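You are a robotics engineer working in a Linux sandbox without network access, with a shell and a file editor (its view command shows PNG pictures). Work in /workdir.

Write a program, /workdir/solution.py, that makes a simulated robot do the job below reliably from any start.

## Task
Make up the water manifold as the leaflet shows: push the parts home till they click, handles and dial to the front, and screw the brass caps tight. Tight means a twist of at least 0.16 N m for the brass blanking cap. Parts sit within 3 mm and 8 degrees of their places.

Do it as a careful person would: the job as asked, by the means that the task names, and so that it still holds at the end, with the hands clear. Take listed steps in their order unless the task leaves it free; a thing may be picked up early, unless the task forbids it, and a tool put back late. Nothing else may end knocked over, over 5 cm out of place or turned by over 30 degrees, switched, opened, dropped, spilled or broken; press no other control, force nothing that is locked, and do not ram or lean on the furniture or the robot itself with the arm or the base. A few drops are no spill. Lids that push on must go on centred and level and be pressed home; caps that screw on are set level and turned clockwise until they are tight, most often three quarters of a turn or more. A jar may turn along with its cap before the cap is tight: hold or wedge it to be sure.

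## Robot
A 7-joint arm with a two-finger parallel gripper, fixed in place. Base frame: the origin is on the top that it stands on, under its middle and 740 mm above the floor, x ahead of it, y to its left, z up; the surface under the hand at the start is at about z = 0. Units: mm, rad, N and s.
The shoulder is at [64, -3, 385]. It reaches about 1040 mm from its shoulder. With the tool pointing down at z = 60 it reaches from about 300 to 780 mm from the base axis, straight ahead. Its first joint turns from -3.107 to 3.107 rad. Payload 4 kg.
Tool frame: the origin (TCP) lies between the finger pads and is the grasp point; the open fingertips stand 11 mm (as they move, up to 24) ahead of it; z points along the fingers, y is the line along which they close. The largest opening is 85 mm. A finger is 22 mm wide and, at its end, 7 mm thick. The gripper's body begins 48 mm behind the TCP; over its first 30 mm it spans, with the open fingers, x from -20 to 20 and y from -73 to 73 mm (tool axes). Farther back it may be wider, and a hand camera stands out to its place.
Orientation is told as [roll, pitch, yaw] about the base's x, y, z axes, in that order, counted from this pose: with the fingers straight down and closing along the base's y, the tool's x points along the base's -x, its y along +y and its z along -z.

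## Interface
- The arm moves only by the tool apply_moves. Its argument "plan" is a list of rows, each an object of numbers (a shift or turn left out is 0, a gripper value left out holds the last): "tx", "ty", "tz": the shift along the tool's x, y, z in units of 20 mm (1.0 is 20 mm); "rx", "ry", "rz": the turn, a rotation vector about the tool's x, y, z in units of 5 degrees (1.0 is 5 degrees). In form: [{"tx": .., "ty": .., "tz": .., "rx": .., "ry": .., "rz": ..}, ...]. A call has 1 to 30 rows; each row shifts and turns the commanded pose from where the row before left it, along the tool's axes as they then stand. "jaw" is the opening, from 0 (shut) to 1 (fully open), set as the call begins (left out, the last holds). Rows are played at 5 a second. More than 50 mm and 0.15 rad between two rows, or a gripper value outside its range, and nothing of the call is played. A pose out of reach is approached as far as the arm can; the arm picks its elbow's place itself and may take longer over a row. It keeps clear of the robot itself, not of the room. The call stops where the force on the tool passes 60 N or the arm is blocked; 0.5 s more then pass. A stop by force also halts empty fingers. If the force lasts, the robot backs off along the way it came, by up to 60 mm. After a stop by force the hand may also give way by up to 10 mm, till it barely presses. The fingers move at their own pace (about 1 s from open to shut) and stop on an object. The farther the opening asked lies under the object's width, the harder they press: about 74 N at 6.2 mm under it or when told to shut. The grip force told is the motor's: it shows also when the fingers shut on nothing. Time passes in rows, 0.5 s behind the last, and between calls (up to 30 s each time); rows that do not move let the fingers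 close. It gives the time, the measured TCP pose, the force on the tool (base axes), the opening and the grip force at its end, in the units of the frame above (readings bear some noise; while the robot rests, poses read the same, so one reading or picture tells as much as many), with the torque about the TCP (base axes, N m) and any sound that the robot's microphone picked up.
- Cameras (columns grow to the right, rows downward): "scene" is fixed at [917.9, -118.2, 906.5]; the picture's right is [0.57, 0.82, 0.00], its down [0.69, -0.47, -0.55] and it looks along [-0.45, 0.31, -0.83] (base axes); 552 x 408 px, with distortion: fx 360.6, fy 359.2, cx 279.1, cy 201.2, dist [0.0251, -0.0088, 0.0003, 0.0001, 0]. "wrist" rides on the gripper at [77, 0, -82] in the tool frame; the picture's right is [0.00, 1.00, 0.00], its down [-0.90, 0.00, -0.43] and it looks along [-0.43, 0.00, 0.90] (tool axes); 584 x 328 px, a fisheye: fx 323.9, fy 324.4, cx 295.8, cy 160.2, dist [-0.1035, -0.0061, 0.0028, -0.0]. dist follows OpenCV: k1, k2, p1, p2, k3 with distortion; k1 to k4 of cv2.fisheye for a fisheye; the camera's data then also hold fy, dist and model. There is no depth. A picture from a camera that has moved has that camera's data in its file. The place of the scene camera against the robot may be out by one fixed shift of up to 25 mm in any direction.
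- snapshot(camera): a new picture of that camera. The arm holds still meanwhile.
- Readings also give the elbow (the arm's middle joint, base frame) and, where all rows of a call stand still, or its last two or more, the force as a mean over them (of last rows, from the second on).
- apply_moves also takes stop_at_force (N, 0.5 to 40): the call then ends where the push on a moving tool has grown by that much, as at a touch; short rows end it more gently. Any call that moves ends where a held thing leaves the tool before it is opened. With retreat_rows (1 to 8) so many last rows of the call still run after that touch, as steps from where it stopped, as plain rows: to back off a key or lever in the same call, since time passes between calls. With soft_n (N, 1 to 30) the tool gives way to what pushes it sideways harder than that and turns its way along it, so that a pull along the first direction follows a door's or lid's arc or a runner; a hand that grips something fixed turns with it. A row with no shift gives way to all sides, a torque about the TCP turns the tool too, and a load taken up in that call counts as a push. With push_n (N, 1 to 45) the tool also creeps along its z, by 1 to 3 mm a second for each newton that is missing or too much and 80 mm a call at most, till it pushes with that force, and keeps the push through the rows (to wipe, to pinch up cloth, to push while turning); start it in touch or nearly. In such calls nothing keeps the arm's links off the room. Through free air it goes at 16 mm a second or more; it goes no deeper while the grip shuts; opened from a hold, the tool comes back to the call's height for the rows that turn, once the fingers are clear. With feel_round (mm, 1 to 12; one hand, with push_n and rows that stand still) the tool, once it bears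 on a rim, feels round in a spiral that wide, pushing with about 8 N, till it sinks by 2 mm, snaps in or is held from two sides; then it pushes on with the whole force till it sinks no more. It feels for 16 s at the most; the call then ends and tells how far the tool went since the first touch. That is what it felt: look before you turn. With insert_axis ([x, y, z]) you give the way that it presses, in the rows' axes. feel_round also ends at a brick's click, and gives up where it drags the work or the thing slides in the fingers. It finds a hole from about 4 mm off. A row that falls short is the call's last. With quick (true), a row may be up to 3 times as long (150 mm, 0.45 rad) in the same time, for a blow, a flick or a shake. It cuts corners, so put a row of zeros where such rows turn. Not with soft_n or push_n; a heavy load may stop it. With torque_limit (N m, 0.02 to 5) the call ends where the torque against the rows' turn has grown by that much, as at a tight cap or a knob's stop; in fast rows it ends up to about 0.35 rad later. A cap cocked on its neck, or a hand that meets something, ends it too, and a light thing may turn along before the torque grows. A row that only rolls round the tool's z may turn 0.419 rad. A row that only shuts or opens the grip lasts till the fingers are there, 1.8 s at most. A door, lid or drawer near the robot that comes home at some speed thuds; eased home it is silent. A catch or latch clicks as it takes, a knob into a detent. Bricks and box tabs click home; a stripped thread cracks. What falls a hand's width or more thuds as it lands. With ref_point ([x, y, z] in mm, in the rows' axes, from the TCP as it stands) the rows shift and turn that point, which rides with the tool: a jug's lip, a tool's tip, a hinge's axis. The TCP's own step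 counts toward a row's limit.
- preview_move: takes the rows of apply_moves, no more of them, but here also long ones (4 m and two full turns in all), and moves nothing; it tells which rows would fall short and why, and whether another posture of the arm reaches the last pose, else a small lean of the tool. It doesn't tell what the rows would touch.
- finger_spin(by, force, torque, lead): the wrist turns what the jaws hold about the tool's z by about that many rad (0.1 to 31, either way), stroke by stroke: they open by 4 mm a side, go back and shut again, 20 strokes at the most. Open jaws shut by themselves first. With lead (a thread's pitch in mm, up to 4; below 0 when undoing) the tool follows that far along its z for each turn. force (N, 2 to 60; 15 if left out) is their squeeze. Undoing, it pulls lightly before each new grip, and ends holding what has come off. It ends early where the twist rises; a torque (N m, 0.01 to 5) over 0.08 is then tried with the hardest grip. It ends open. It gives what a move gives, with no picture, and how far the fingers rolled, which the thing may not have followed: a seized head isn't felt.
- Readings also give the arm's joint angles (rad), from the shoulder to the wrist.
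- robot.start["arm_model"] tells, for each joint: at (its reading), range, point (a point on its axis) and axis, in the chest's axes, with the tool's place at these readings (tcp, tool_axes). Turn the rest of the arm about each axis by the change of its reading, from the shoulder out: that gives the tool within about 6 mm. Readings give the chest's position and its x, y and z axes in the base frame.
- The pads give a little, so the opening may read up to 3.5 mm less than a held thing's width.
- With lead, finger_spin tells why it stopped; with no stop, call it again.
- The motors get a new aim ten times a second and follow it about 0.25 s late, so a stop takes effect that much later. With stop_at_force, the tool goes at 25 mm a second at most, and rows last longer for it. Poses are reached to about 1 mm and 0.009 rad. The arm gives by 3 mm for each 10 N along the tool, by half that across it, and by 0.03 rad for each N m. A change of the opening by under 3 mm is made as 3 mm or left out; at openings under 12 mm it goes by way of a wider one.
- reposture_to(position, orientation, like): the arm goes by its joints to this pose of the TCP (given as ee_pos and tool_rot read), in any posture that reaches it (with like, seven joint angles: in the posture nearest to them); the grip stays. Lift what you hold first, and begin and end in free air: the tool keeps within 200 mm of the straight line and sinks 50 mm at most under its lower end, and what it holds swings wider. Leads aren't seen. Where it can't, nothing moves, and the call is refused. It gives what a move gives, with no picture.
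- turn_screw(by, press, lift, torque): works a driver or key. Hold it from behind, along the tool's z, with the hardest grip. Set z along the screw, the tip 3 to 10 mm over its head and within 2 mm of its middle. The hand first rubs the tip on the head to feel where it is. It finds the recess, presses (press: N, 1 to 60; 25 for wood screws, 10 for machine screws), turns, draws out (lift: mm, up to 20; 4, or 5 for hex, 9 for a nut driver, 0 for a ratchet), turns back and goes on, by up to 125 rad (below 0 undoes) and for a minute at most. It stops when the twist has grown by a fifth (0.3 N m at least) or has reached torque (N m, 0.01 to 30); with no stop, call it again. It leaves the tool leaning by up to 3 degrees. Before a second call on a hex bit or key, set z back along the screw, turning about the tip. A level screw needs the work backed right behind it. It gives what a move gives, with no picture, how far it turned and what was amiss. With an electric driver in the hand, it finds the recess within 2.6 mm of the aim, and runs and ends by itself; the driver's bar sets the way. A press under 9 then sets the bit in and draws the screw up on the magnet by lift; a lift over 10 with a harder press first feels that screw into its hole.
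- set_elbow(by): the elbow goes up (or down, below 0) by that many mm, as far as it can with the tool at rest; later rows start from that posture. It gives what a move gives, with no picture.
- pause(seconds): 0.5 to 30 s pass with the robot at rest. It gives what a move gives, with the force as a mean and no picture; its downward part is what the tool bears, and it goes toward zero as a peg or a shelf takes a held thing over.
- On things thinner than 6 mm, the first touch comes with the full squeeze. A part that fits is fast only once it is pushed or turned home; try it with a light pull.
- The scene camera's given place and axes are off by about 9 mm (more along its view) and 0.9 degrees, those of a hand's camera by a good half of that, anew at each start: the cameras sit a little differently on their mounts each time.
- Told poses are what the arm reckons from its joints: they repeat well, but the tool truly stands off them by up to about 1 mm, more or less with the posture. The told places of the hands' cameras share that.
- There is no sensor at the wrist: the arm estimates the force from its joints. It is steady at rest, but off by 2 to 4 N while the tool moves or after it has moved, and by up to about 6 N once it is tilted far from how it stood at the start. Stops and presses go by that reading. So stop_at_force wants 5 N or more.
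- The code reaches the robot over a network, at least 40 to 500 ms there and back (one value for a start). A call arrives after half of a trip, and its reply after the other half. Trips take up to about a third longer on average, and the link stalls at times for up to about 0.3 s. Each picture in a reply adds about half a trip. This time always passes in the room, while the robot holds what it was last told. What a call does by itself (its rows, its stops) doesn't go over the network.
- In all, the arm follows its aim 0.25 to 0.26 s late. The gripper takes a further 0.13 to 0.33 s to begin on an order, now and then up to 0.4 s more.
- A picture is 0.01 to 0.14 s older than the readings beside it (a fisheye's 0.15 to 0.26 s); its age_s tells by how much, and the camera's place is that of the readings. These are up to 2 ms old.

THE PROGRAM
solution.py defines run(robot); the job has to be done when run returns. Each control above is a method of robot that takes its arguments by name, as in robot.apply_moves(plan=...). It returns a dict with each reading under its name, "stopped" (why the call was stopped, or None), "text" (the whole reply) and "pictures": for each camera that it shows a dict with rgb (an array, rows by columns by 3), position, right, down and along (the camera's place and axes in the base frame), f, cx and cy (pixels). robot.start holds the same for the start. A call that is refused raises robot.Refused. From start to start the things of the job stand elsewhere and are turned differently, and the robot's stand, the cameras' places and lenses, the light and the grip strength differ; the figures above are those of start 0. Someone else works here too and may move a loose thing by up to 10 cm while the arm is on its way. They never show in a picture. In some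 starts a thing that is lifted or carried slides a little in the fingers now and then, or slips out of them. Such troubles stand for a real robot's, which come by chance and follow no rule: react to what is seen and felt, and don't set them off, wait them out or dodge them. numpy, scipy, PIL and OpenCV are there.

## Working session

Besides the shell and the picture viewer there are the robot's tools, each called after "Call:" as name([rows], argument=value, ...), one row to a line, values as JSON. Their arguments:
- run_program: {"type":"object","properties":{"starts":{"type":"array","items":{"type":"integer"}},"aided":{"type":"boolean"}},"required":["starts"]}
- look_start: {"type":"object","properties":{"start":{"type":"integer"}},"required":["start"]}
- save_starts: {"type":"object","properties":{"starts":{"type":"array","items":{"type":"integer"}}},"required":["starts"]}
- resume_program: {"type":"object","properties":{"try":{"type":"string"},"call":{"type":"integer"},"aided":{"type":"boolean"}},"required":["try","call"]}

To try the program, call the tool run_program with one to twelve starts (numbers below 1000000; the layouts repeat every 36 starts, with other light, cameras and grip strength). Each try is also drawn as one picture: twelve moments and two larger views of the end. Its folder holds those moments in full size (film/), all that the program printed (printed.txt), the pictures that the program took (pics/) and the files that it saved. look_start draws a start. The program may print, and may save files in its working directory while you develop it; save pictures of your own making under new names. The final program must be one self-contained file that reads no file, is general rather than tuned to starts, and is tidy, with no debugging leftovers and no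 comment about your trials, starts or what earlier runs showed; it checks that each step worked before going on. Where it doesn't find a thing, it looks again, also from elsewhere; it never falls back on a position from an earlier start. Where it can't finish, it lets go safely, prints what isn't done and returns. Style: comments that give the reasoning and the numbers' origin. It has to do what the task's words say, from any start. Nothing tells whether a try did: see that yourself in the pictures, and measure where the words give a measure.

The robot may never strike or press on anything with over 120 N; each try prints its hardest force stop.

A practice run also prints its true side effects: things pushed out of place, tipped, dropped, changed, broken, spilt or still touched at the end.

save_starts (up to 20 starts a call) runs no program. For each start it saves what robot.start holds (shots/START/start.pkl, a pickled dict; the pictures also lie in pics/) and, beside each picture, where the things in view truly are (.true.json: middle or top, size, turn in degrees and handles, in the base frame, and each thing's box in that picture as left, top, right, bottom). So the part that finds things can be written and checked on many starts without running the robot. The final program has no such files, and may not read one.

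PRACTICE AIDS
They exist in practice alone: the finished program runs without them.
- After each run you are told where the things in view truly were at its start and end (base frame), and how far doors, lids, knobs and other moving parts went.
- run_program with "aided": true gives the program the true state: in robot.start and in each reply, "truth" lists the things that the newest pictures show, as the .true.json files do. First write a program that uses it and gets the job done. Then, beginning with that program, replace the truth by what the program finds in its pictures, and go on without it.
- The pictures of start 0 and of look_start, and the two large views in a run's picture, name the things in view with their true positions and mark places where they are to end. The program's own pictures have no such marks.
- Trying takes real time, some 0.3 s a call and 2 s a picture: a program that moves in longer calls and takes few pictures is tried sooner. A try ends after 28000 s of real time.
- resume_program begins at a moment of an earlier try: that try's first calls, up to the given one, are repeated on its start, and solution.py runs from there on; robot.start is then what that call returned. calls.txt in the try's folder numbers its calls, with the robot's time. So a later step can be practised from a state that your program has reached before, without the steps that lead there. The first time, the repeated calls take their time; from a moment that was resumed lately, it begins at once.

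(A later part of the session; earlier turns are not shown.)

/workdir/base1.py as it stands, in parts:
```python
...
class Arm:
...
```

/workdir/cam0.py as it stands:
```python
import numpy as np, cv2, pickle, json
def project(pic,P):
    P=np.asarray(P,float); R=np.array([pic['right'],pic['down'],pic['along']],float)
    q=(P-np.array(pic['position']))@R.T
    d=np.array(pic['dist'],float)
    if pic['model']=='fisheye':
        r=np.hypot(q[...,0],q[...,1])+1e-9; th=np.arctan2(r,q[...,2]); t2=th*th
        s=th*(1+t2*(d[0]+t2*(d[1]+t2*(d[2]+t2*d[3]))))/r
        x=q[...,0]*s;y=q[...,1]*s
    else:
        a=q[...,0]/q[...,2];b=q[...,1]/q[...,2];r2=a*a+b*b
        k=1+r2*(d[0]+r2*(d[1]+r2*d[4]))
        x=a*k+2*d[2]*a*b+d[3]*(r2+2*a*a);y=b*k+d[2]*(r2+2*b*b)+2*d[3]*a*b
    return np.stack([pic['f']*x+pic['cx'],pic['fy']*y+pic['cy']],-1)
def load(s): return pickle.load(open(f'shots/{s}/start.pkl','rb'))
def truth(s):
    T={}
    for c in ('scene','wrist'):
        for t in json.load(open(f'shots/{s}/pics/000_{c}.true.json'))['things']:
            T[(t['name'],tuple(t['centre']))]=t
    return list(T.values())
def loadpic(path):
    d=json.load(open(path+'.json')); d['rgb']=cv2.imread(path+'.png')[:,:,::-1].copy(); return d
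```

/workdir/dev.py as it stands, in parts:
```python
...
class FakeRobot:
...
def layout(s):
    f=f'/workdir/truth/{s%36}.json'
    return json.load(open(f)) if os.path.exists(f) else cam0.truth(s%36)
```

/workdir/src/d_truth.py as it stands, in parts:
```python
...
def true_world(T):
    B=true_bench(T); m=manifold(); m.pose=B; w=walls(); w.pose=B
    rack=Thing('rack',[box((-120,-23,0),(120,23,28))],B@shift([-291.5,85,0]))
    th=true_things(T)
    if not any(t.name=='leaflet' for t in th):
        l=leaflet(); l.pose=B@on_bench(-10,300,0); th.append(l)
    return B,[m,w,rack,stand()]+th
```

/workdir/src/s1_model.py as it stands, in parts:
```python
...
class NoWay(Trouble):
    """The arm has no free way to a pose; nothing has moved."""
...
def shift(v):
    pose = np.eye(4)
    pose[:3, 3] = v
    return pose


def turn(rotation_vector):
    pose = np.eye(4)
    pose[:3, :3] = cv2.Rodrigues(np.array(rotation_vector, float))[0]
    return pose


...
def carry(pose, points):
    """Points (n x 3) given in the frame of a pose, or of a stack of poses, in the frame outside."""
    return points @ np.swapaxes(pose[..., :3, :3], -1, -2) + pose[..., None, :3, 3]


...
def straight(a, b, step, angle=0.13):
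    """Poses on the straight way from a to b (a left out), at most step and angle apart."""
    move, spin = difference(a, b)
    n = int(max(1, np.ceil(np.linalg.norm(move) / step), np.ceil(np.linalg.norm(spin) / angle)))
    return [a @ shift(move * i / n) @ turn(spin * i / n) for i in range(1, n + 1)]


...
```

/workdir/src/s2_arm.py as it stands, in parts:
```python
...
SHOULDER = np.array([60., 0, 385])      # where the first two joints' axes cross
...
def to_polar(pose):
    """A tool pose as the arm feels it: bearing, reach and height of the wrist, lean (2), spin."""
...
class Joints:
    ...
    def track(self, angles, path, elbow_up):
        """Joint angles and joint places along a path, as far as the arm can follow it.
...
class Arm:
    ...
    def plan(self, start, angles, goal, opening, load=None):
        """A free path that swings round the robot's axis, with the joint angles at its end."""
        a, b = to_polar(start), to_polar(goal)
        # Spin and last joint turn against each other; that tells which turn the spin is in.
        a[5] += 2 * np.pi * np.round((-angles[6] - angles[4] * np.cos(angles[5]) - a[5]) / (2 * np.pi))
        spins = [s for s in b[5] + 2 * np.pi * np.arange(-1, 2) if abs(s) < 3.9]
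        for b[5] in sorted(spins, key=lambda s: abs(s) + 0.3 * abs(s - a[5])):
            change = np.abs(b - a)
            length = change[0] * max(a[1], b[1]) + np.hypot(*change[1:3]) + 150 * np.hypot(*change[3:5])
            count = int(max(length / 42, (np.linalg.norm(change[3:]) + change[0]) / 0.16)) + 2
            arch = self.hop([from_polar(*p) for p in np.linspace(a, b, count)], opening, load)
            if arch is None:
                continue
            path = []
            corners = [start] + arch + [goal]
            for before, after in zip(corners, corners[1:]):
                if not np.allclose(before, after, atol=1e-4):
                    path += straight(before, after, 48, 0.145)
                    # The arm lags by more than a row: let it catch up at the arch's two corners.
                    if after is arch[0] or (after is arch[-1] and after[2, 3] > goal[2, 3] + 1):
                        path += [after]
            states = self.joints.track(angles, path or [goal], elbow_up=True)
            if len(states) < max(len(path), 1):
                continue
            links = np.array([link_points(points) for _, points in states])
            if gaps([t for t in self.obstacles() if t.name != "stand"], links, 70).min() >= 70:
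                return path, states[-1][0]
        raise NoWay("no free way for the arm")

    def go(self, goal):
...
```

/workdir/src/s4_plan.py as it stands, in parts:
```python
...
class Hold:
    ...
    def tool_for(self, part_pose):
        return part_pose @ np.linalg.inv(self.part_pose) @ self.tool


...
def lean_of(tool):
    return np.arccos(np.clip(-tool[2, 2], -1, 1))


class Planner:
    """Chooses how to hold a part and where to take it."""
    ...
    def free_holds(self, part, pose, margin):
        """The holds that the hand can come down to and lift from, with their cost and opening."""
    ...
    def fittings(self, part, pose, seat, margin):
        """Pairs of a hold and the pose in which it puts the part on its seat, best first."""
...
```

```bash
cd /workdir && cat src/s4_plan.py src/d_truth.py dev.py t9.py t10.py; cat /tmp/bash_jobs.1000/d28ea3072487/stdout | tail -60
```

```text
# ---------------------------------------------------------------------------- holds and places

HOVER = 90              # the hand waits this far behind a hold, where the camera sees the part well
BENCH_GAP = 2           # left between the fingertips and the bench


class Hold:
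    """A tool pose that grips a part; part_pose is the part's pose, maybe taken end for end."""

    def __init__(self, tool, part_pose, width, cost, exact):
        self.tool, self.part_pose, self.width, self.cost = tool, part_pose, width, cost
        self.exact = exact          # the jaws square the part up well enough to fit it from this hold
        self.opening = None

    @property
    def hover(self):
        return self.tool @ shift(-Z * HOVER)

    def tool_for(self, part_pose):
        return part_pose @ np.linalg.inv(self.part_pose) @ self.tool


def leaning_tools(closing, lean):
    """Both tool orientations that close along a level direction and lean about it."""
    z = -Z * np.cos(lean) - np.cross(closing, Z) * np.sin(lean)
    return [frame((0, 0, 0), z, np.cross(side * closing, z)) for side in (1, -1)]


def upright_holds(part, pose):
    """Holds from above on a part that stands on one of its ends."""
    width, depth = part.top_hold
    upside_down = pose[2, 2] < 0
    if upside_down and part.kind == "valve":
        width, depth = 27, 18
    top = carry(pose, np.array([Z * (0 if upside_down else part.length)]))[0]
    # The gauge is held by its two faces, the round parts from any side.
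    bearings = [yaw_of(pose)] if part.kind == "gauge" else np.arange(0, 180, 15) * DEG
    for bearing, lean in itertools.product(bearings, np.arange(-60, 61, 15) * DEG):
        for tool in leaning_tools(np.array([np.cos(bearing), np.sin(bearing), 0]), lean):
            tip = top + (tool[:3, 2] - Z) * depth / 2
            tip[2] = max(tip[2], BENCH_GAP + 11 * abs(np.sin(lean)))
            yield Hold(shift(tip) @ tool @ shift(-Z * fingertip(width)), pose, width, abs(lean) * 3, True)


def lying_holds(part, pose):
    """Holds on a lying part.  Leaning towards its upper end lets the hand stand it up."""
    along, width, offset = part.lying_hold
    axis = unit(pose[:3, 2] * [1, 1, 0])
    across = np.cross(Z, axis)
    middle = pose[:3, 3] + axis * along + across * offset * np.sign(across @ pose[:3, 0])
    ways = [(across, middle, width, True)]
    if part.kind == "gauge":
        ways += [(turn(Z * a * DEG)[:3, :3] @ across, middle, width, False) for a in (-50, -25, 25, 50)]
    elif part.length < 70:
        ways.append((axis, pose[:3, 3] + axis * part.length / 2, part.length, False))
    for (closing, middle, width, exact), lean in itertools.product(ways, np.arange(-60, 66, 5) * DEG):
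        for tool in leaning_tools(closing, lean):
            # The pads' lowest corners come down beside the place that is to be held.
            tip = (middle + 11 * tool[:3, 2]) * [1, 1, 0] + Z * (BENCH_GAP + 11 * abs(np.sin(lean)))
            if part.kind == "cap":
                tip[2] += 4
            cost = max(0, abs(lean) - 50 * DEG) * 4 + (0 if exact else 1)
            yield Hold(shift(tip) @ tool @ shift(-Z * fingertip(width)), pose, width, cost, exact)


def holds(part, pose):
    if abs(pose[2, 2]) > 0.5:
        return list(upright_holds(part, pose))
    ends = [pose, pose @ upside_down(part.length)] if part.reversible else [pose]
    return [hold for end in ends for hold in lying_holds(part, end)]


def lean_of(tool):
    return np.arccos(np.clip(-tool[2, 2], -1, 1))


class Planner:
    """Chooses how to hold a part and where to take it."""

    def __init__(self, arm):
        self.arm = arm

    def is_free(self, tools, opening, part, margin):
        lowest = carry(np.array(tools), hand_points(opening))[..., 2].min()
        return lowest > BENCH_GAP - 1 and self.arm.clearance(tools, opening, ignore=[part], limit=margin).min() >= margin

    def free_holds(self, part, pose, margin):
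        """The holds that the hand can come down to and lift from, with their cost and opening."""
        found = []
        for hold in holds(part, pose):
            hold.cost += max(strain(hold.tool), strain(hold.hover), strain(shift(Z * 40) @ hold.tool))
            if hold.cost == np.inf:
                continue
            way = [hold.tool @ shift(-Z * back) for back in (0, 20, 45, HOVER)]
            way += [shift(Z * up) @ hold.tool for up in (20, 45)]
            for extra, cost in ((20, 0), (11, 1)):
                hold.opening = min(hold.width + extra, OPEN)
                if self.is_free(way, hold.opening, part, margin):
                    hold.cost += cost
                    found.append(hold)
                    break
        return found

    def fittings(self, part, pose, seat, margin):
        """Pairs of a hold and the pose in which it puts the part on its seat, best first."""
        pairs = []
        for hold in self.free_holds(part, pose, margin):
            # Beyond 60 degrees of lean the hand would lie on the manifold.
            if not hold.exact or lean_of(hold.tool_for(seat)) > 61 * DEG:
                continue
            for angle in np.arange(-180, 180, 15) * DEG:
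                placed = seat @ turn(Z * angle)
                tool = hold.tool_for(placed)
                cost = hold.cost + strain(tool) + max(0, lean_of(tool) - 45 * DEG) * 4
                cost += 0.25 * abs(to_polar(tool)[5] - to_polar(hold.tool)[5]) + 0.1 * abs(to_polar(tool)[5])
                cost += 1.0 * (part.has_front and abs(angle) > DEG)
                if cost < np.inf:
                    pairs.append((cost, hold, placed))
        for _, hold, placed in sorted(pairs, key=lambda p: p[0]):
            way = [shift(Z * up) @ hold.tool_for(placed) for up in (0, 15, 35, 60)]
            if self.is_free(way, hold.width + 12, part, margin):
                yield hold, placed

    def spots(self, part, bench):
        """Places round the manifold with room for a part and for the hand, the handiest first."""
        points = carry(bench, lattice(np.arange(-330, 420, 40), np.arange(-220, 230, 40), [20]))
        room = gaps([t for t in self.arm.obstacles() if t is not part], points, 110)
        radius = np.hypot(*(points - SHOULDER)[:, :2].T)
        cost = np.abs(radius - 450) / 100 + (110 - room) / 25
        return [points[i] * [1, 1, 0] for i in np.argsort(cost) if room[i] > 55]

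    def settings(self, part, hold, rests, bench):
        """Rests and poses in which a hold can put the part down on the bench, best first."""
        for spot in self.spots(part, bench)[:60:6]:
            options = []
            for rest, yaw in itertools.product(rests, np.arange(0, 360, 30) * DEG):
                for roll in np.arange(0, 360, 15) * DEG if rest == "lying" and not part.has_front else [0]:
                    placed = shift(spot) @ turn(Z * yaw) @ part.rests[rest] @ turn(Z * roll)
                    tool = hold.tool_for(placed)
                    if abs(tool[2, 1]) < 0.25 and lean_of(tool) < 66 * DEG:
                        options.append((strain(tool) + lean_of(tool) + rests.index(rest), rest, placed))
            for cost, rest, placed in sorted(options, key=lambda o: o[0]):
                way = [shift(Z * up) @ hold.tool_for(placed) for up in (1, 40)]
                if cost < np.inf and self.is_free(way, min(hold.width + 12, OPEN), part, 8):
                    yield rest, placed

def true_bench(T):
    L=np.array([t['centre'][:2] for t in T if t['name'].startswith('long')]); S=np.array([t['centre'][:2] for t in T if t['name'].startswith('short')])
    d=S.mean(0)-L.mean(0); yaw=np.round(np.arctan2(d[1],d[0])/(np.pi/4))*np.pi/4
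    c=np.r_[L,S].mean(0)
    return on_bench(c[0],c[1],yaw)@shift([267.5,-85,0])
def true_things(T):
    """model things from a truth list"""
    out=[]
    for t in T:
        n=t['name']; c=np.array(t['centre'],float); yaw=t['yaw']*DEG
        if 'pipe' in n:
            p=pipe(n.split()[0]+' pipe',96 if 'long' in n else 66); p.rest='racked'; g=on_bench(c[0],c[1],0)
        elif 'valve' in n:
            p=valve(n.split()[0]); p.rest='lying'; g=on_bench(c[0],c[1],yaw+np.pi/2)@shift([0,-7,0])
        elif 'coupler' in n:
            p=coupler(); p.rest='lying'; g=on_bench(c[0],c[1],yaw+np.pi/2)
        elif 'cap' in n:
            p=cap(); p.rest='standing'; g=on_bench(c[0],c[1],0)
        elif 'gauge' in n:
            p=gauge(); p.rest='lying' if t['tilt']>45 else 'standing'; g=on_bench(c[0],c[1],yaw-np.pi/2)
        else:
            p=leaflet(); p.pose=on_bench(c[0],c[1],yaw); out.append(p); continue
        p.pose=g@p.rests[p.rest]; out.append(p)
    return out
def true_world(T):
    B=true_bench(T); m=manifold(); m.pose=B; w=walls(); w.pose=B
    rack=Thing('rack',[box((-120,-23,0),(120,23,28))],B@shift([-291.5,85,0]))
    th=true_things(T)
    if not any(t.name=='leaflet' for t in th):
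        l=leaflet(); l.pose=B@on_bench(-10,300,0); th.append(l)
    return B,[m,w,rack,stand()]+th
# offline helpers
import sys,time,pickle,json,glob,os
def load_src(parts=('s1_model','s2_arm','s3_vis','s4_plan','s5_job')):
    g={}
    for p in parts:
        f=f'/workdir/src/{p}.py'
        if os.path.exists(f): exec(compile(open(f).read(),f,'exec'),g)
    return g
globals().update({k:v for k,v in load_src().items() if not k.startswith('__')})
exec(open('/workdir/src/d_truth.py').read())
import cam0
np.set_printoptions(precision=2,suppress=True,linewidth=170)
class FakeRobot:
    class Refused(Exception): pass
    def __init__(s,start): s.start=start
def layout(s):
    f=f'/workdir/truth/{s%36}.json'
    return json.load(open(f)) if os.path.exists(f) else cam0.truth(s%36)
from dev import *
for s in range(36):
    st=cam0.load(s); B,W=true_world(layout(s))
    arm=Arm(FakeRobot(st),lambda:W); pl=Planner(arm)
    P=lambda n:[t for t in W if t.name==n and not t.fitted]
    def seat(i,z): return B@shift([PORTS[i],0,z])@turn(-Z*np.pi/2)
    steps=[('long pipe',0,49),('short pipe',1,49),('long pipe',2,49),('short pipe',3,49),('blue valve',0,119),('red valve',1,89),('green valve',2,119),('coupler',3,89),('cap',1,152),('cap',0,182),('cap',2,182),('gauge',3,119)]
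    out=[];t0=time.time(); q=arm.angles; cur=arm.pose
    for n,i,z in steps:
        c=[t for t in W if t.name==n and not getattr(t,'fitted',0)]
        if not c: out.append(n+':absent'); continue
        p=c[0]; res=None
        for margin in (7,2.5):
            for k,(h,placed) in enumerate(itertools.islice(pl.fittings(p,p.pose,seat(i,z),margin),8)):
                try:
                    _,q1=arm.plan(cur,q,h.hover,85)
                    q2=arm.joints.track(q1,straight(h.hover,h.tool,30),True)[-1][0]
                    load=carry(np.linalg.inv(h.tool)@p.pose,p.skin)
                    keep=p.pose; W.remove(p)
                    try: _,q3=arm.plan(shift(Z*(25 if p.rest=='racked' else 0))@h.tool,q2,shift(Z*35)@h.tool_for(placed),h.width,load)
                    finally: W.append(p)
                    res=(margin,k,h,placed); break
                except NoWay: pass
            if res: break
        if res:
            q=q3; cur=shift(Z*35)@h.tool_for(placed)
            if margin<7 or k>0: out.append('%s:m%.0f,k%d'%(n,margin,k))
        else:
            fh=pl.free_holds(p,p.pose,2.5)
            out.append('%s:RELOC(%d,r%.0f)'%(n.upper(),len(fh),np.hypot(*(p.middle-SHOULDER)[:2])))
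        p.pose=seat(i,z); p.fitted=True
    print(s,'%.0fs'%(time.time()-t0),' '.join(out),flush=True)
from dev import *
def why(s,n,i,z,lean):
    st=cam0.load(s); B,W=true_world(layout(s))
    arm=Arm(FakeRobot(st),lambda:W); pl=Planner(arm)
    def seat(i,z): return B@shift([PORTS[i],0,z])@turn(-Z*np.pi/2)
    steps=[('long pipe',0,49),('short pipe',1,49),('long pipe',2,49),('short pipe',3,49),('blue valve',0,119),('red valve',1,89),('green valve',2,119),('coupler',3,89),('cap',1,152),('cap',0,182),('cap',2,182),('gauge',3,119)]
    for m,j,zz in steps:
        p=[t for t in W if t.name==m and not t.fitted][0]
        if m==n: break
        p.pose=seat(j,zz); p.fitted=True
    print(s,n,p.middle,p.pose[:3,2])
    for h in holds(p,p.pose):
        if not h.exact or abs(lean_of(h.tool_for(seat(i,z)))/DEG-lean)>1 or h.tool[2,0]<0: continue
        for a in range(-180,180,30):
            T=h.tool_for(seat(i,z)@turn(Z*a*DEG))
            P=carry(T,hand_points(h.width+12))
            g={t.name:round(float(t.gap(P,10).min())) for t in W if t is not p and t.gap(P,10).min()<10}
            print('  ',a,'%.2f'%strain(T),to_polar(T),g)
why(2,'red valve',1,89,60); why(9,'gauge',3,119,45)
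0 14s RED VALVE:RELOC(34,r667) GAUGE:RELOC(14,r217)
1 15s BLUE VALVE:RELOC(1,r159) GREEN VALVE:RELOC(38,r314) GAUGE:RELOC(69,r702)
2 20s BLUE VALVE:RELOC(43,r351) RED VALVE:RELOC(58,r386) GREEN VALVE:RELOC(40,r366) GAUGE:RELOC(94,r543)
3 15s green valve:m7,k2 coupler:m7,k1 GAUGE:RELOC(56,r560)
4 10s RED VALVE:RELOC(12,r823) GREEN VALVE:RELOC(22,r735)
5 18s BLUE VALVE:RELOC(55,r341) green valve:m7,k1 COUPLER:RELOC(0,r296) GAUGE:RELOC(91,r413)
6 19s RED VALVE:RELOC(72,r571) GREEN VALVE:RELOC(20,r732) COUPLER:RELOC(24,r340) gauge:m2,k0
7 19s BLUE VALVE:RELOC(57,r340) RED VALVE:RELOC(32,r531) COUPLER:RELOC(1,r244) GAUGE:RELOC(101,r449)
8 18s BLUE VALVE:RELOC(1,r528) GREEN VALVE:RELOC(20,r625) GAUGE:RELOC(20,r222)
9 15s blue valve:m7,k1 GAUGE:RELOC(155,r369)
10 14s red valve:absent coupler:m7,k1 GAUGE:RELOC(97,r690)
11 13s RED VALVE:RELOC(47,r712) GREEN VALVE:RELOC(20,r800)
12 19s red valve:m2,k0 GREEN VALVE:RELOC(57,r605) COUPLER:RELOC(18,r466) GAUGE:RELOC(30,r181)
13 17s GAUGE:RELOC(99,r282)
14 18s RED VALVE:RELOC(57,r654) green valve:m7,k1 COUPLER:RELOC(53,r239) GAUGE:RELOC(153,r377)
15 15s BLUE VALVE:RELOC(16,r549) RED VALVE:RELOC(52,r686) GREEN VALVE:RELOC(0,r801) GAUGE:RELOC(28,r142)
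16 20s blue valve:m2,k0 RED VALVE:RELOC(6,r650) green valve:m2,k0 COUPLER:RELOC(12,r215) GAUGE:RELOC(83,r335)
17 17s COUPLER:RELOC(78,r440) GAUGE:RELOC(83,r361)
18 13s 
19 24s BLUE VALVE:RELOC(60,r648) RED VALVE:RELOC(26,r720) GREEN VALVE:RELOC(1,r313) COUPLER:RELOC(40,r315) GAUGE:RELOC(102,r388)
20 20s BLUE VALVE:RELOC(40,r303) RED VALVE:RELOC(5,r127) GAUGE:RELOC(0,r562)
21 18s BLUE VALVE:RELOC(18,r215) RED VALVE:RELOC(1,r158) GAUGE:RELOC(25,r648)
22 19s BLUE VALVE:RELOC(47,r678) RED VALVE:RELOC(15,r391) GREEN VALVE:RELOC(43,r726) GAUGE:RELOC(105,r411)
23 15s RED VALVE:RELOC(12,r856) GREEN VALVE:RELOC(54,r466)
24 15s COUPLER:RELOC(29,r181) GAUGE:RELOC(119,r423)
25 15s BLUE VALVE:RELOC(0,r158)
26 13s 
27 18s BLUE VALVE:RELOC(29,r196) RED VALVE:RELOC(16,r291) COUPLER:RELOC(113,r578)
28 19s BLUE VALVE:RELOC(12,r853) RED VALVE:RELOC(42,r718) COUPLER:RELOC(45,r450) gauge:m2,k0
29 16s BLUE VALVE:RELOC(45,r308) RED VALVE:RELOC(23,r205) green valve:m7,k1 GAUGE:RELOC(71,r726)
30 17s BLUE VALVE:RELOC(67,r587) RED VALVE:RELOC(44,r734) green valve:m2,k0 GAUGE:RELOC(29,r168)
31 22s BLUE VALVE:RELOC(21,r227) RED VALVE:RELOC(16,r172) GREEN VALVE:RELOC(6,r324) GAUGE:RELOC(59,r603)
32 17s blue valve:m7,k1 GAUGE:RELOC(141,r367)
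33 14s BLUE VALVE:RELOC(18,r825) RED VALVE:RELOC(75,r530) GREEN VALVE:RELOC(25,r716)
34 16s BLUE VALVE:RELOC(56,r678) RED VALVE:RELOC(20,r747) GREEN VALVE:RELOC(55,r661) GAUGE:RELOC(139,r370)
35 20s BLUE VALVE:RELOC(53,r353) RED VALVE:RELOC(9,r117) GREEN VALVE:RELOC(14,r469) GAUGE:RELOC(0,r637)
```

View /workdir/start0/pics/000_scene.png

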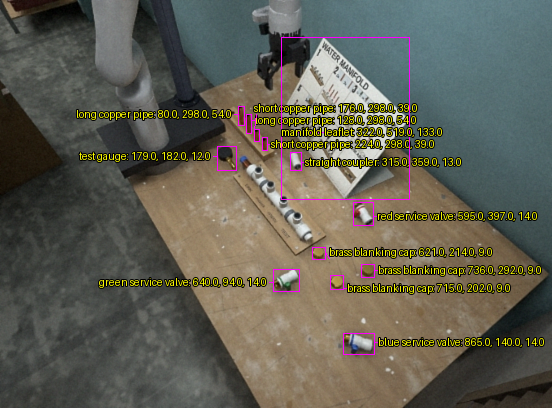

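```bash
cd /workdir && cat cam0.py vis0.py; ls runs; ls v | head -80; cat shots/9/pics/000_scene.true.json | head -60
```

```text
import numpy as np, cv2, pickle, json
def project(pic,P):
    P=np.asarray(P,float); R=np.array([pic['right'],pic['down'],pic['along']],float)
    q=(P-np.array(pic['position']))@R.T
    d=np.array(pic['dist'],float)
    if pic['model']=='fisheye':
        r=np.hypot(q[...,0],q[...,1])+1e-9; th=np.arctan2(r,q[...,2]); t2=th*th
        s=th*(1+t2*(d[0]+t2*(d[1]+t2*(d[2]+t2*d[3]))))/r
        x=q[...,0]*s;y=q[...,1]*s
    else:
        a=q[...,0]/q[...,2];b=q[...,1]/q[...,2];r2=a*a+b*b
        k=1+r2*(d[0]+r2*(d[1]+r2*d[4]))
        x=a*k+2*d[2]*a*b+d[3]*(r2+2*a*a);y=b*k+d[2]*(r2+2*b*b)+2*d[3]*a*b
    return np.stack([pic['f']*x+pic['cx'],pic['fy']*y+pic['cy']],-1)
def load(s): return pickle.load(open(f'shots/{s}/start.pkl','rb'))
def truth(s):
    T={}
    for c in ('scene','wrist'):
        for t in json.load(open(f'shots/{s}/pics/000_{c}.true.json'))['things']:
            T[(t['name'],tuple(t['centre']))]=t
    return list(T.values())
def loadpic(path):
    d=json.load(open(path+'.json')); d['rgb']=cv2.imread(path+'.png')[:,:,::-1].copy(); return d
import numpy as np, cv2
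from scipy.spatial.transform import Rotation as Rot
from scipy.optimize import least_squares
class View:
    def __init__(s,pic,mount=None):
        s.rgb=np.asarray(pic['rgb']); s.h,s.w=s.rgb.shape[:2]
        s.p0=np.array(pic['position'],float)
        U,_,V=np.linalg.svd(np.array([pic['right'],pic['down'],pic['along']],float).T); s.R0=U@V
        s.f=np.array([pic['f'],pic.get('fy',pic['f'])]); s.c=np.array([pic['cx'],pic['cy']])
        s.k=np.array(pic['dist'],float); s.fish=pic['model']=='fisheye'
        s.set_mount(np.zeros(6) if mount is None else mount)
    def set_mount(s,m):
        s.p=s.p0+s.R0@m[:3]; s.R=s.R0@Rot.from_rotvec(m[3:6]).as_matrix()
    def _rad(s,t):
        k=s.k;t2=t*t
        return t*(1+t2*(k[0]+t2*(k[1]+t2*(k[2]+t2*k[3])))) if s.fish else t*(1+t2*(k[0]+t2*k[1]))
    def project(s,P):
        q=(np.asarray(P,float)-s.p)@s.R
        r=np.hypot(q[...,0],q[...,1])+1e-9; th=np.minimum(np.arctan2(r,q[...,2]),1.35)
        d=s._rad(th if s.fish else np.tan(np.minimum(th,1.1)))
        return q[...,:2]*(d/r)[...,None]*s.f+s.c
    def local(s,uv):
        x=(np.asarray(uv,float)-s.c)/s.f; d=np.hypot(x[...,0],x[...,1])+1e-9; t=d.copy()
        for _ in range(12): t=np.minimum(t+d-s._rad(t),1.35)
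        th=t if s.fish else np.arctan(t)
        return np.concatenate([x*(np.sin(th)/d)[...,None],np.cos(th)[...,None]],-1)
    def rays(s,uv): return s.local(uv)@s.R.T
    def on_plane(s,uv,z=0):
        d=s.rays(uv); return s.p+d*((z-s.p[2])/np.minimum(d[...,2],-1e-3))[...,None]
def handmask(v):
    m=np.ones((v.h,v.w),np.uint8)
    u,w=np.meshgrid(np.arange(v.w),np.arange(v.h))
    m[np.hypot((u-v.c[0])/v.f[0],(w-v.c[1])/v.f[1])>0.86]=0
    m[(w>185)&(np.abs(u-v.c[0])>85)]=0
    m[:2]=m[-2:]=0
    return m
def ortho(v,x0,y0,nx,ny,res,z=0,img=None):
    X,Y=np.meshgrid(x0+np.arange(nx)*res,y0+np.arange(ny)*res)
    m=v.project(np.dstack([X,Y,X*0+z])).astype('f')
    return cv2.remap(v.rgb if img is None else img,m[...,0],m[...,1],cv2.INTER_LINEAR),cv2.remap(handmask(v),m[...,0],m[...,1],cv2.INTER_NEAREST)
def matches(views,res=1.0,search=14,half=14):
    c=np.array([v.on_plane(v.c) for v in views]); lo=c.min(0)[:2]-350; n=((c.max(0)[:2]+350-lo)/res).astype(int)
    O=[]
    for v in views:
        g=np.log(v.rgb.astype('f').mean(2)+8)
        o,m=ortho(v,lo[0],lo[1],n[0],n[1],res,img=g)
        o=cv2.GaussianBlur(o,(0,0),1.0)-cv2.GaussianBlur(o,(0,0),6)
        m=cv2.erode(m,np.ones((2*half+9,2*half+9),np.uint8),borderValue=0)
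        X,Y=np.meshgrid(lo[0]+np.arange(n[0])*res,lo[1]+np.arange(n[1])*res)
        m[np.hypot(X-v.p[0],Y-v.p[1])>1.1*v.p[2]]=0
        m[:half+search+1]=0;m[-half-search-1:]=0;m[:,:half+search+1]=0;m[:,-half-search-1:]=0
        O.append((o,m))
    out=[]
    for i in range(len(views)):
        for j in range(i+1,len(views)):
            m=O[i][1]&O[j][1]
            if m.sum()<3000: continue
            pts=cv2.goodFeaturesToTrack(O[i][0],120,0.0005,18,mask=m,blockSize=15)
            if pts is None: continue
            for x,y in pts[:,0].astype(int):
                t=O[i][0][y-half:y+half+1,x-half:x+half+1]; k=half+search
                r=cv2.matchTemplate(O[j][0][y-k:y+k+1,x-k:x+k+1],t,cv2.TM_CCOEFF_NORMED)
                _,s,_,(a,b)=cv2.minMaxLoc(r)
                if s<0.8 or not(0<a<2*search and 0<b<2*search): continue
                H=np.array([[r[b,a+1]+r[b,a-1]-2*s,(r[b+1,a+1]+r[b-1,a-1]-r[b+1,a-1]-r[b-1,a+1])/4],[0,r[b+1,a]+r[b-1,a]-2*s]]);H[1,0]=H[0,1]
                if np.linalg.eigvalsh(H)[1]>-0.012: continue
                d=-np.linalg.solve(H,[(r[b,a+1]-r[b,a-1])/2,(r[b+1,a]-r[b-1,a])/2])
                P=np.array([*(lo+res*np.array([x,y])),0]); Q=P+np.array([*(res*(d+[a-search,b-search])),0])
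                out.append((i,j,views[i].local(views[i].project(P)),views[j].local(views[j].project(Q))))
    return out
def calibrate(views,M,m0=None,verbose=True):
    I=np.array([m[0] for m in M]);J=np.array([m[1] for m in M]);A=np.array([m[2] for m in M]);B=np.array([m[3] for m in M])
    R0=np.array([v.R0 for v in views]);p0=np.array([v.p0 for v in views])
    def hit(x,K,D):
        R=R0@Rot.from_rotvec(x[3:6]).as_matrix(); p=p0+R0@x[:3]
        d=np.einsum('nij,nj->ni',R[K],D); return p[K,:2]+d[:,:2]*((x[6]-p[K,2])/d[:,2])[:,None]
    def res(x): return np.r_[(hit(x,I,A)-hit(x,J,B)).ravel(),x[:3]/10,x[3:6]/0.02,x[6]/0.3]
    x=np.zeros(7)
    for sc in (3,1,0.5):
        x=least_squares(res,x,loss='cauchy',f_scale=sc,x_scale=[1,1,1,.003,.003,.003,1]).x
    e=np.linalg.norm(res(x)[:-7].reshape(-1,2),axis=1)
    if verbose: print('n',len(M),'inl',(e<1.5).sum(),'med',np.median(e[e<2]).round(2),np.round(x[:3],2),np.round(np.degrees(x[3:6]),2),x[6].round(2))
    return x[:6]
002_start1
004_start0
005_start0
006_start0
007_start4
008_start0
009_start0
010_start0
011_start0
012_start0
013_start36
014_start36
015_start36
016_start36
017_start36
018_start36
019_start36
020_start36
021_start36
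022_start108
022_start72
023_start72
024_start72
025_start72
026_start72
a.png
b.png
c.png
m.png
sheet0.png
sheet9.png
{"time_s": 0.0, "things": [{"name": "long copper pipe", "centre": [298.0, 20.0, 54.0], "size": [15.0, 15.0, 96.0], "yaw": -90.0, "tilt": 0, "foot_top_z": [6.0, 102.0], "box": [175, 136, 185, 158]}, {"name": "short copper pipe", "centre": [298.0, -124.0, 39.0], "size": [15.0, 15.0, 66.0], "yaw": -90.0, "tilt": 0, "foot_top_z": [6.0, 72.0], "box": [213, 164, 220, 179]}, {"name": "long copper pipe", "centre": [298.0, -28.0, 54.0], "size": [15.0, 15.0, 96.0], "yaw": -90.0, "tilt": 0, "foot_top_z": [6.0, 102.0], "box": [187, 142, 196, 165]}, {"name": "short copper pipe", "centre": [298.0, -76.0, 39.0], "size": [15.0, 15.0, 66.0], "yaw": -90.0, "tilt": 0, "foot_top_z": [6.0, 72.0], "box": [200, 157, 208, 172]}, {"name": "blue service valve", "centre": [211.0, -531.0, 14.0], "size": [32.0, 40.0, 68.0], "yaw": 148.0, "tilt": 90, "foot_top_z": [-4.0, 33.0], "box": [306, 260, 328, 289]}, {"name": "red service valve", "centre": [173.0, -753.0, 14.0], "size": [32.0, 40.0, 68.0], "yaw": -23.0, "tilt": 90, "foot_top_z": [-4.0, 33.0], "box": [384, 322, 415, 357]}, {"name": "green service valve", "centre": [34.0, -552.0, 14.0], "size": [32.0, 40.0, 68.0], "yaw": 71.0, "tilt": 90, "foot_top_z": [-4.0, 33.0], "box": [263, 320, 295, 348]}, {"name": "brass blanking cap", "centre": [352.0, -571.0, 9.0], "size": [32.0, 32.0, 18.0], "yaw": -124.0, "tilt": 0, "foot_top_z": [0.0, 18.0], "box": [355, 238, 369, 252]}, {"name": "brass blanking cap", "centre": [257.0, -640.0, 9.0], "size": [32.0, 32.0, 18.0], "yaw": -65.0, "tilt": 0, "foot_top_z": [0.0, 18.0], "box": [360, 278, 376, 293]}, {"name": "brass blanking cap", "centre": [354.0, -746.0, 9.0], "size": [32.0, 32.0, 18.0], "yaw":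 -29.0, "tilt": 0, "foot_top_z": [0.0, 18.0], "box": [420, 273, 436, 289]}, {"name": "straight coupler", "centre": [432.0, -53.0, 13.0], "size": [27.0, 27.0, 56.0], "yaw": -174.0, "tilt": 90, "foot_top_z": [0.0, 27.0], "box": [221, 141, 240, 153]}, {"name": "test gauge", "centre": [349.0, -229.0, 12.0], "size": [50.0, 24.0, 96.0], "yaw": -175.0, "tilt": 90, "foot_top_z": [0.0, 24.0], "box": [242, 175, 273, 196]}, {"name": "manifold leaflet", "centre": [528.0, -355.0, 133.0], "size": [420.0, 193.0, 265.0], "yaw": -97.0, "tilt": 0, "foot_top_z": [0.0, 265.0], "box": [256, 61, 423, 230]}]}
```

```bash
cd /workdir && cat > t11.py <<'EOF'
from dev import *
def why(s,n):
    st=cam0.load(s); B,W=true_world(layout(s))
    arm=Arm(FakeRobot(st),lambda:W); pl=Planner(arm)
    def seat(i,z): return B@shift([PORTS[i],0,z])@turn(-Z*np.pi/2)
    steps=[('long pipe',0,49),('short pipe',1,49),('long pipe',2,49),('short pipe',3,49),('blue valve',0,119),('red valve',1,89),('green valve',2,119),('coupler',3,89),('cap',1,152),('cap',0,182),('cap',2,182),('gauge',3,119)]
    for m,j,zz in steps:
        p=[t for t in W if t.name==m and not t.fitted][0]
        if m==n: break
        p.pose=seat(j,zz); p.fitted=True
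    print(s,n,p.middle,p.pose[:3,2])
    fh=pl.free_holds(p,p.pose,7)
    print(' free holds (lean at place):',[(round(lean_of(h.tool_for(seat(j,zz)))/DEG),round(h.cost,1)) for h in fh if h.exact])
    c=0
    for h,placed in itertools.islice(pl.fittings(p,p.pose,seat(j,zz),7),8):
        c+=1
        msg=''
        try:
            _,q1=arm.plan(arm.pose,arm.angles,h.hover,85); msg+='hover ok '
            q2=arm.joints.track(q1,straight(h.hover,h.tool,30),True)[-1][0]
            load=carry(np.linalg.inv(h.tool)@p.pose,p.skin)
            W.remove(p)
            try: _,q3=arm.plan(h.tool,q2,shift(Z*35)@h.tool_for(placed),h.width,load); msg+='carry ok'
            finally: W.append(p)
        except NoWay: msg+='NOWAY'
        print('  ',to_polar(h.tool),to_polar(h.tool_for(placed)),msg)
why(9,'gauge'); why(2,'blue valve'); why(2,'green valve'); why(2,'gauge'); why(13,'gauge')
EOF
python3 t11.py
```

```text
9 gauge [ 349. -229.   12.] [-0.09  1.    0.  ]
 free holds (lean at place): [(150, np.float64(2.3)), (145, np.float64(1.6)), (140, 0.0), (140, np.float64(1.0)), (135, 0.0), (135, np.float64(1.0)), (130, 0.0), (130, np.float64(1.0)), (125, 0.0), (125, np.float64(0.9)), (120, 0.0), (120, np.float64(0.9)), (115, 0.0), (115, np.float64(0.8)), (110, 0.0), (110, np.float64(0.8)), (105, 0.0), (105, np.float64(0.7)), (100, np.float64(0.1)), (100, np.float64(0.7)), (95, np.float64(0.5)), (95, np.float64(1.0)), (90, np.float64(0.8)), (90, np.float64(1.3)), (85, np.float64(0.8)), (85, np.float64(1.1)), (80, np.float64(0.6)), (80, np.float64(0.8)), (75, np.float64(0.3)), (75, np.float64(0.4)), (70, np.float64(0.2)), (70, np.float64(0.2)), (65, np.float64(0.5)), (65, np.float64(0.5)), (60, np.float64(0.6)), (60, np.float64(0.6)), (55, np.float64(0.6)), (55, np.float64(0.6)), (50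, np.float64(0.4)), (45, np.float64(0.1)), (40, 0.0)]
   [   0.14  268.3  -162.54   -0.87    0.05    1.62] [ -0.86 554.3   49.27  -0.53   0.46  -0.86] hover ok carry ok
   [   0.07  267.99 -141.97   -0.79   -0.01    1.55] [ -0.83 568.    30.48  -0.58   0.53  -0.83] hover ok carry ok
   [   0.14  268.3  -162.54   -0.87    0.05    1.62] [ -1.71 422.43  49.27   0.69   0.09   1.43] hover ok carry ok
   [   0.14  268.3  -162.54   -0.87    0.05    1.62] [ -1.68 475.64  49.27   0.65   0.25   1.2 ] hover ok carry ok
   [   0.14  268.3  -162.54   -0.87    0.05    1.62] [ -1.63 524.55  49.27   0.58   0.38   0.99] hover ok carry ok
   [   0.14  268.3  -162.54   -0.87    0.05    1.62] [ -1.56 567.34  49.27   0.5    0.49   0.79] hover ok carry ok
   [   0.07  267.99 -141.97   -0.79   -0.01    1.55] [ -1.76 425.71  30.48   0.77   0.14   1.39] hover ok carry ok
   [   0.14  268.3  -162.54   -0.87    0.05    1.62] [ -1.49 602.66  49.27   0.4    0.58   0.6 ] hover ok carry ok
2 blue valve [ 41.37 350.97  12.89] [ 0.05 -1.    0.  ]
 free holds (lean at place): [(145, np.float64(4.1)), (140, np.float64(1.2)), (140, np.float64(2.9)), (135, np.float64(0.8)), (135, np.float64(2.5)), (130, np.float64(0.7)), (130, np.float64(2.4)), (125, np.float64(0.7)), (125, np.float64(2.4)), (120, np.float64(0.7)), (120, np.float64(2.4)), (115, np.float64(0.7)), (115, np.float64(2.4)), (110, np.float64(0.7)), (110, np.float64(2.4)), (105, np.float64(0.7)), (105, np.float64(2.4)), (100, np.float64(0.7)), (100, np.float64(2.4)), (95, np.float64(1.1)), (95, np.float64(2.8)), (90, np.float64(1.6)), (90, np.float64(3.3)), (85, np.float64(1.7)), (85, np.float64(3.4)), (80, np.float64(1.9)), (80, np.float64(3.6))]
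2 green valve [416.67  80.53  12.89] [-0.85 -0.53  0.  ]
 free holds (lean at place): [(105, np.float64(1.3)), (100, np.float64(1.3)), (95, np.float64(1.5)), (90, np.float64(0.8)), (90, np.float64(2.0)), (85, np.float64(0.9)), (85, np.float64(2.1)), (80, np.float64(0.8)), (80, np.float64(1.9)), (75, np.float64(1.1)), (75, np.float64(2.1))]
2 gauge [360. 453.  12.] [-0.21 -0.98  0.  ]
 free holds (lean at place): []
13 gauge [326.  95.  12.] [-0.87  0.48  0.  ]
 free holds (lean at place): [(150, np.float64(1.8)), (145, np.float64(1.5)), (140, 0.0), (140, np.float64(1.1)), (135, 0.0), (135, np.float64(1.1)), (130, 0.0), (130, np.float64(1.0)), (125, 0.0), (125, np.float64(1.0)), (120, 0.0), (120, np.float64(0.9)), (115, 0.0), (115, np.float64(0.9)), (110, 0.0), (110, np.float64(0.8)), (105, np.float64(0.3)), (105, np.float64(1.0)), (100, np.float64(0.7)), (100, np.float64(1.2)), (95, np.float64(1.0)), (95, np.float64(1.4)), (90, np.float64(1.4)), (90, np.float64(1.7)), (40, np.float64(2.4))]
   [   1.43  226.88 -162.54   -0.82    0.31    1.93] [  0.75 624.13  49.27  -0.51   0.47  -0.83] NOWAY
   [   1.43  226.88 -162.54   -0.82    0.31    1.93] [  0.01 458.51  49.27   0.7   -0.     1.58] NOWAY
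   [   1.43  226.88 -162.54   -0.82    0.31    1.93] [  0.02 513.06  49.27   0.68   0.17   1.33] NOWAY
   [   1.43  226.88 -162.54   -0.82    0.31    1.93] [  0.05 564.57  49.27   0.62   0.32   1.1 ] NOWAY
   [   1.43  226.88 -162.54   -0.82    0.31    1.93] [  0.11 610.7   49.27   0.54   0.44   0.89] NOWAY
   [   1.43  226.88 -162.54   -0.82    0.31    1.93] [  0.17 649.77  49.27   0.44   0.54   0.69] NOWAY
   [   1.43  226.88 -162.54   -0.82    0.31    1.93] [  0.68 660.64  49.27  -0.41   0.57  -0.63] NOWAY
   [   1.43  226.88 -162.54   -0.82    0.31    1.93] [  0.24 680.51  49.27   0.33   0.61   0.5 ] NOWAY
```

```bash
cd /workdir && python3 - <<'EOF'
s=open('src/s2_arm.py').read()
s=s.replace('''        for b[5] in sorted(spins, key=lambda s: abs(s) + 0.3 * abs(s - a[5])):
''','''        reason = "the spin is out of range"
        for b[5] in sorted(spins, key=lambda s: abs(s) + 0.3 * abs(s - a[5])):
''')
s=s.replace('''            if arch is None:
                continue
''','''            if arch is None:
                reason = "something stands in the hand's way"
                continue
''')
s=s.replace('''            if len(states) < max(len(path), 1):
                continue
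''','''            if len(states) < max(len(path), 1):
                reason = "the way is out of reach"
                self.dbg = (path, states)
                continue
''')
s=s.replace('''                return path, states[-1][0]
        raise NoWay("no free way for the arm")''','''                return path, states[-1][0]
            reason = "something stands in the arm's way"
        raise NoWay(reason)''')
open('src/s2_arm.py','w').write(s)
s=open('t9.py').read()
s=s.replace("except NoWay: pass","except NoWay as e:\n                    rs.append(stage+':'+str(e)[-14:])\n                    if 'reach' in str(e) and V: path,states=arm.dbg; print(n,stage,len(states),len(path),to_polar(path[min(len(states),len(path)-1)]),states[-1][0] if states else q)")
s=s.replace("p=c[0]; res=None","p=c[0]; res=None; rs=[]")
s=s.replace("_,q1=arm.plan(cur","stage='h'; _,q1=arm.plan(cur").replace("keep=p.pose;","stage='c'; keep=p.pose;")
s=s.replace("out.append('%s:RELOC(%d,r%.0f)'%(n.upper(),len(fh),np.hypot(*(p.middle-SHOULDER)[:2])))","out.append('%s:RELOC(%d,r%.0f,%s)'%(n.upper(),len(fh),np.hypot(*(p.middle-SHOULDER)[:2]),set(rs) or ''))")
s=s.replace("for s in range(36):","V=len(sys.argv)>1\nfor s in ([int(a) for a in sys.argv[1:]] or range(36)):")
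open('t9.py','w').write(s)
EOF
python3 t9.py 9 14 17 22 2>&1 | cut -c1-260 | awk 'NR<70'
```

```text
blue valve c 42 45 [  0.12 275.08   5.65  -0.9    0.54   2.11] [ 0.2   0.71  0.16  2.4   0.96  0.95 -2.98]
gauge h 10 17 [ -0.02 278.74   2.09  -0.7    0.08   1.59] [-0.06  0.6  -0.01  2.41  1.32  0.72 -2.83]
gauge h 9 15 [ -0.05 274.64   5.79  -0.67   0.03   1.55] [-0.09  0.61 -0.    2.42  1.41  0.67 -2.9 ]
gauge h 10 17 [ -0.02 278.74   2.09  -0.7    0.08   1.59] [-0.06  0.6  -0.01  2.41  1.32  0.72 -2.83]
gauge h 10 17 [ -0.02 278.74   2.09  -0.7    0.08   1.59] [-0.06  0.6  -0.01  2.41  1.32  0.72 -2.83]
gauge h 10 17 [ -0.02 278.74   2.09  -0.7    0.08   1.59] [-0.06  0.6  -0.01  2.41  1.32  0.72 -2.83]
gauge h 10 17 [ -0.02 278.74   2.09  -0.7    0.08   1.59] [-0.06  0.6  -0.01  2.41  1.32  0.72 -2.83]
gauge h 9 15 [ -0.05 274.64   5.79  -0.67   0.03   1.55] [-0.09  0.61 -0.    2.42  1.41  0.67 -2.9 ]
gauge h 10 17 [ -0.02 278.74   2.09  -0.7    0.08   1.59] [-0.06  0.6  -0.01  2.41  1.32  0.72 -2.83]
gauge h 10 17 [ -0.02 278.74   2.09  -0.7    0.08   1.59] [-0.06  0.6  -0.01  2.41  1.32  0.72 -2.83]
gauge h 9 15 [ -0.05 274.64   5.79  -0.67   0.03   1.55] [-0.09  0.61 -0.    2.42  1.41  0.67 -2.9 ]
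gauge h 10 17 [ -0.02 278.74   2.09  -0.7    0.08   1.59] [-0.06  0.6  -0.01  2.41  1.32  0.72 -2.83]
gauge h 10 17 [ -0.02 278.74   2.09  -0.7    0.08   1.59] [-0.06  0.6  -0.01  2.41  1.32  0.72 -2.83]
gauge h 10 17 [ -0.02 278.74   2.09  -0.7    0.08   1.59] [-0.06  0.6  -0.01  2.41  1.32  0.72 -2.83]
gauge h 10 17 [ -0.02 278.74   2.09  -0.7    0.08   1.59] [-0.06  0.6  -0.01  2.41  1.32  0.72 -2.83]
gauge h 10 17 [ -0.02 278.74   2.09  -0.7    0.08   1.59] [-0.06  0.6  -0.01  2.41  1.32  0.72 -2.83]
gauge h 9 15 [ -0.05 274.64   5.79  -0.67   0.03   1.55] [-0.09  0.61 -0.    2.42  1.41  0.67 -2.9 ]
9 18s blue valve:m7,k1 GAUGE:RELOC(155,r369,{'h:s out of reach'})
green valve c 32 35 [ -1.17 280.25   5.65   1.02   0.24  -1.8 ] [-1.24  0.72 -0.12  2.37 -1.27  0.95  2.98]
gauge h 8 12 [ -0.17 303.39 -26.92   0.7    0.14  -1.75] [-0.44  0.73 -0.27  2.33 -1.17  0.55  2.86]
gauge h 10 15 [ -0.15 308.26 -51.     0.78   0.23  -1.84] [-0.43  0.81 -0.29  2.32 -1.15  0.6   2.95]
gauge h 9 12 [ -0.03 298.23 -24.02   0.66   0.09  -1.7 ] [-0.37  0.8  -0.36  2.34 -1.29  0.41  2.97]
gauge h 9 12 [  0.05 295.6   -6.08   0.6    0.03  -1.62] [-0.28  0.74 -0.33  2.35 -1.3   0.38  2.9 ]
gauge h 8 12 [ -0.17 303.39 -26.92   0.7    0.14  -1.75] [-0.44  0.73 -0.27  2.33 -1.17  0.55  2.86]
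gauge h 10 15 [ -0.15 308.26 -51.     0.78   0.23  -1.84] [-0.43  0.81 -0.29  2.32 -1.15  0.6   2.95]
gauge h 10 15 [ -0.15 308.26 -51.     0.78   0.23  -1.84] [-0.43  0.81 -0.29  2.32 -1.15  0.6   2.95]
gauge h 10 15 [ -0.15 308.26 -51.     0.78   0.23  -1.84] [-0.43  0.81 -0.29  2.32 -1.15  0.6   2.95]
gauge h 8 12 [ -0.17 303.39 -26.92   0.7    0.14  -1.75] [-0.44  0.73 -0.27  2.33 -1.17  0.55  2.86]
gauge h 10 15 [ -0.15 308.26 -51.     0.78   0.23  -1.84] [-0.43  0.81 -0.29  2.32 -1.15  0.6   2.95]
gauge h 9 12 [ -0.03 298.23 -24.02   0.66   0.09  -1.7 ] [-0.37  0.8  -0.36  2.34 -1.29  0.41  2.97]
gauge h 9 12 [  0.05 295.6   -6.08   0.6    0.03  -1.62] [-0.28  0.74 -0.33  2.35 -1.3   0.38  2.9 ]
gauge h 10 15 [ -0.15 308.26 -51.     0.78   0.23  -1.84] [-0.43  0.81 -0.29  2.32 -1.15  0.6   2.95]
gauge h 8 12 [ -0.17 303.39 -26.92   0.7    0.14  -1.75] [-0.44  0.73 -0.27  2.33 -1.17  0.55  2.86]
gauge h 10 15 [ -0.15 308.26 -51.     0.78   0.23  -1.84] [-0.43  0.81 -0.29  2.32 -1.15  0.6   2.95]
gauge h 8 12 [ -0.17 303.39 -26.92   0.7    0.14  -1.75] [-0.44  0.73 -0.27  2.33 -1.17  0.55  2.86]
14 19s RED VALVE:RELOC(57,r654,) green valve:m7,k1 COUPLER:RELOC(53,r239,) GAUGE:RELOC(153,r377,{'h:s out of reach'})
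17 18s COUPLER:RELOC(78,r440,) GAUGE:RELOC(83,r361,)
22 22s BLUE VALVE:RELOC(47,r678,) RED VALVE:RELOC(15,r391,) GREEN VALVE:RELOC(43,r726,) GAUGE:RELOC(105,r411,)
```

```bash
cd /workdir && cat build.sh; python3 - <<'EOF'
import cam0,numpy as np
st=cam0.load(3)
print(st.keys()); p=st['pictures']['wrist']; print({k:(v if k!='rgb' else v.shape) for k,v in p.items()})
print(st['arm_model']['range'])
EOF
cat runs/026_start72/calls.txt | head; ls runs/026_start72 runs/005_start0/pics | head -30
```

```text
#!/bin/sh
# build.sh OUT parts...
out=$1; shift
cat "$@" > $out
dict_keys(['stopped', 'text', 't', 'ee_pos', 'tool_rot', 'ft_force', 'torque', 'gripper_width', 'grasp_force', 'joint angles', 'elbow', 'chest position', 'chest axes', 'pictures', 'arm_model'])
{'position': array([465.9,  33.5, 373.3]), 'right': array([-0.0012,  1.    ,  0.0025]), 'down': array([ 9.014e-01, -1.000e-04,  4.332e-01]), 'along': array([ 0.4332,  0.0028, -0.9014]), 'f': 323.9, 'cx': 295.8, 'cy': 160.2, 'fy': 324.4, 'dist': array([-0.1035, -0.0061,  0.0028, -0.    ]), 'model': 'fisheye', 'age_s': 0.172, 'rgb': (328, 584, 3)}
[[-3.05433, 3.05433], [-2.19911, 2.19911], [-3.05433, 3.05433], [0.03491, 2.53073], [-3.05433, 3.05433], [-2.04204, 2.04204], [-3.05433, 3.05433]]
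1 2.3 s reposture_to
2 4.1 s apply_moves
3 5.4 s apply_moves
4 6.8 s apply_moves
5 8.3 s apply_moves
6 9.8 s apply_moves
7 10.8 s apply_moves
8 11.7 s apply_moves
9 13.3 s apply_moves
10 14.0 s apply_moves
runs/005_start0/pics:
000_scene.json
000_scene.png
000_wrist.json
000_wrist.png
004_wrist.json
004_wrist.png
008_wrist.json
008_wrist.png
011_wrist.json
011_wrist.png
015_wrist.json
015_wrist.png
019_wrist.json
019_wrist.png
023_wrist.json
023_wrist.png
026_wrist.json
026_wrist.png
030_wrist.json
030_wrist.png
034_wrist.json
034_wrist.png
039_wrist.json
039_wrist.png
044_wrist.json
044_wrist.png
049_wrist.json
049_wrist.png
```

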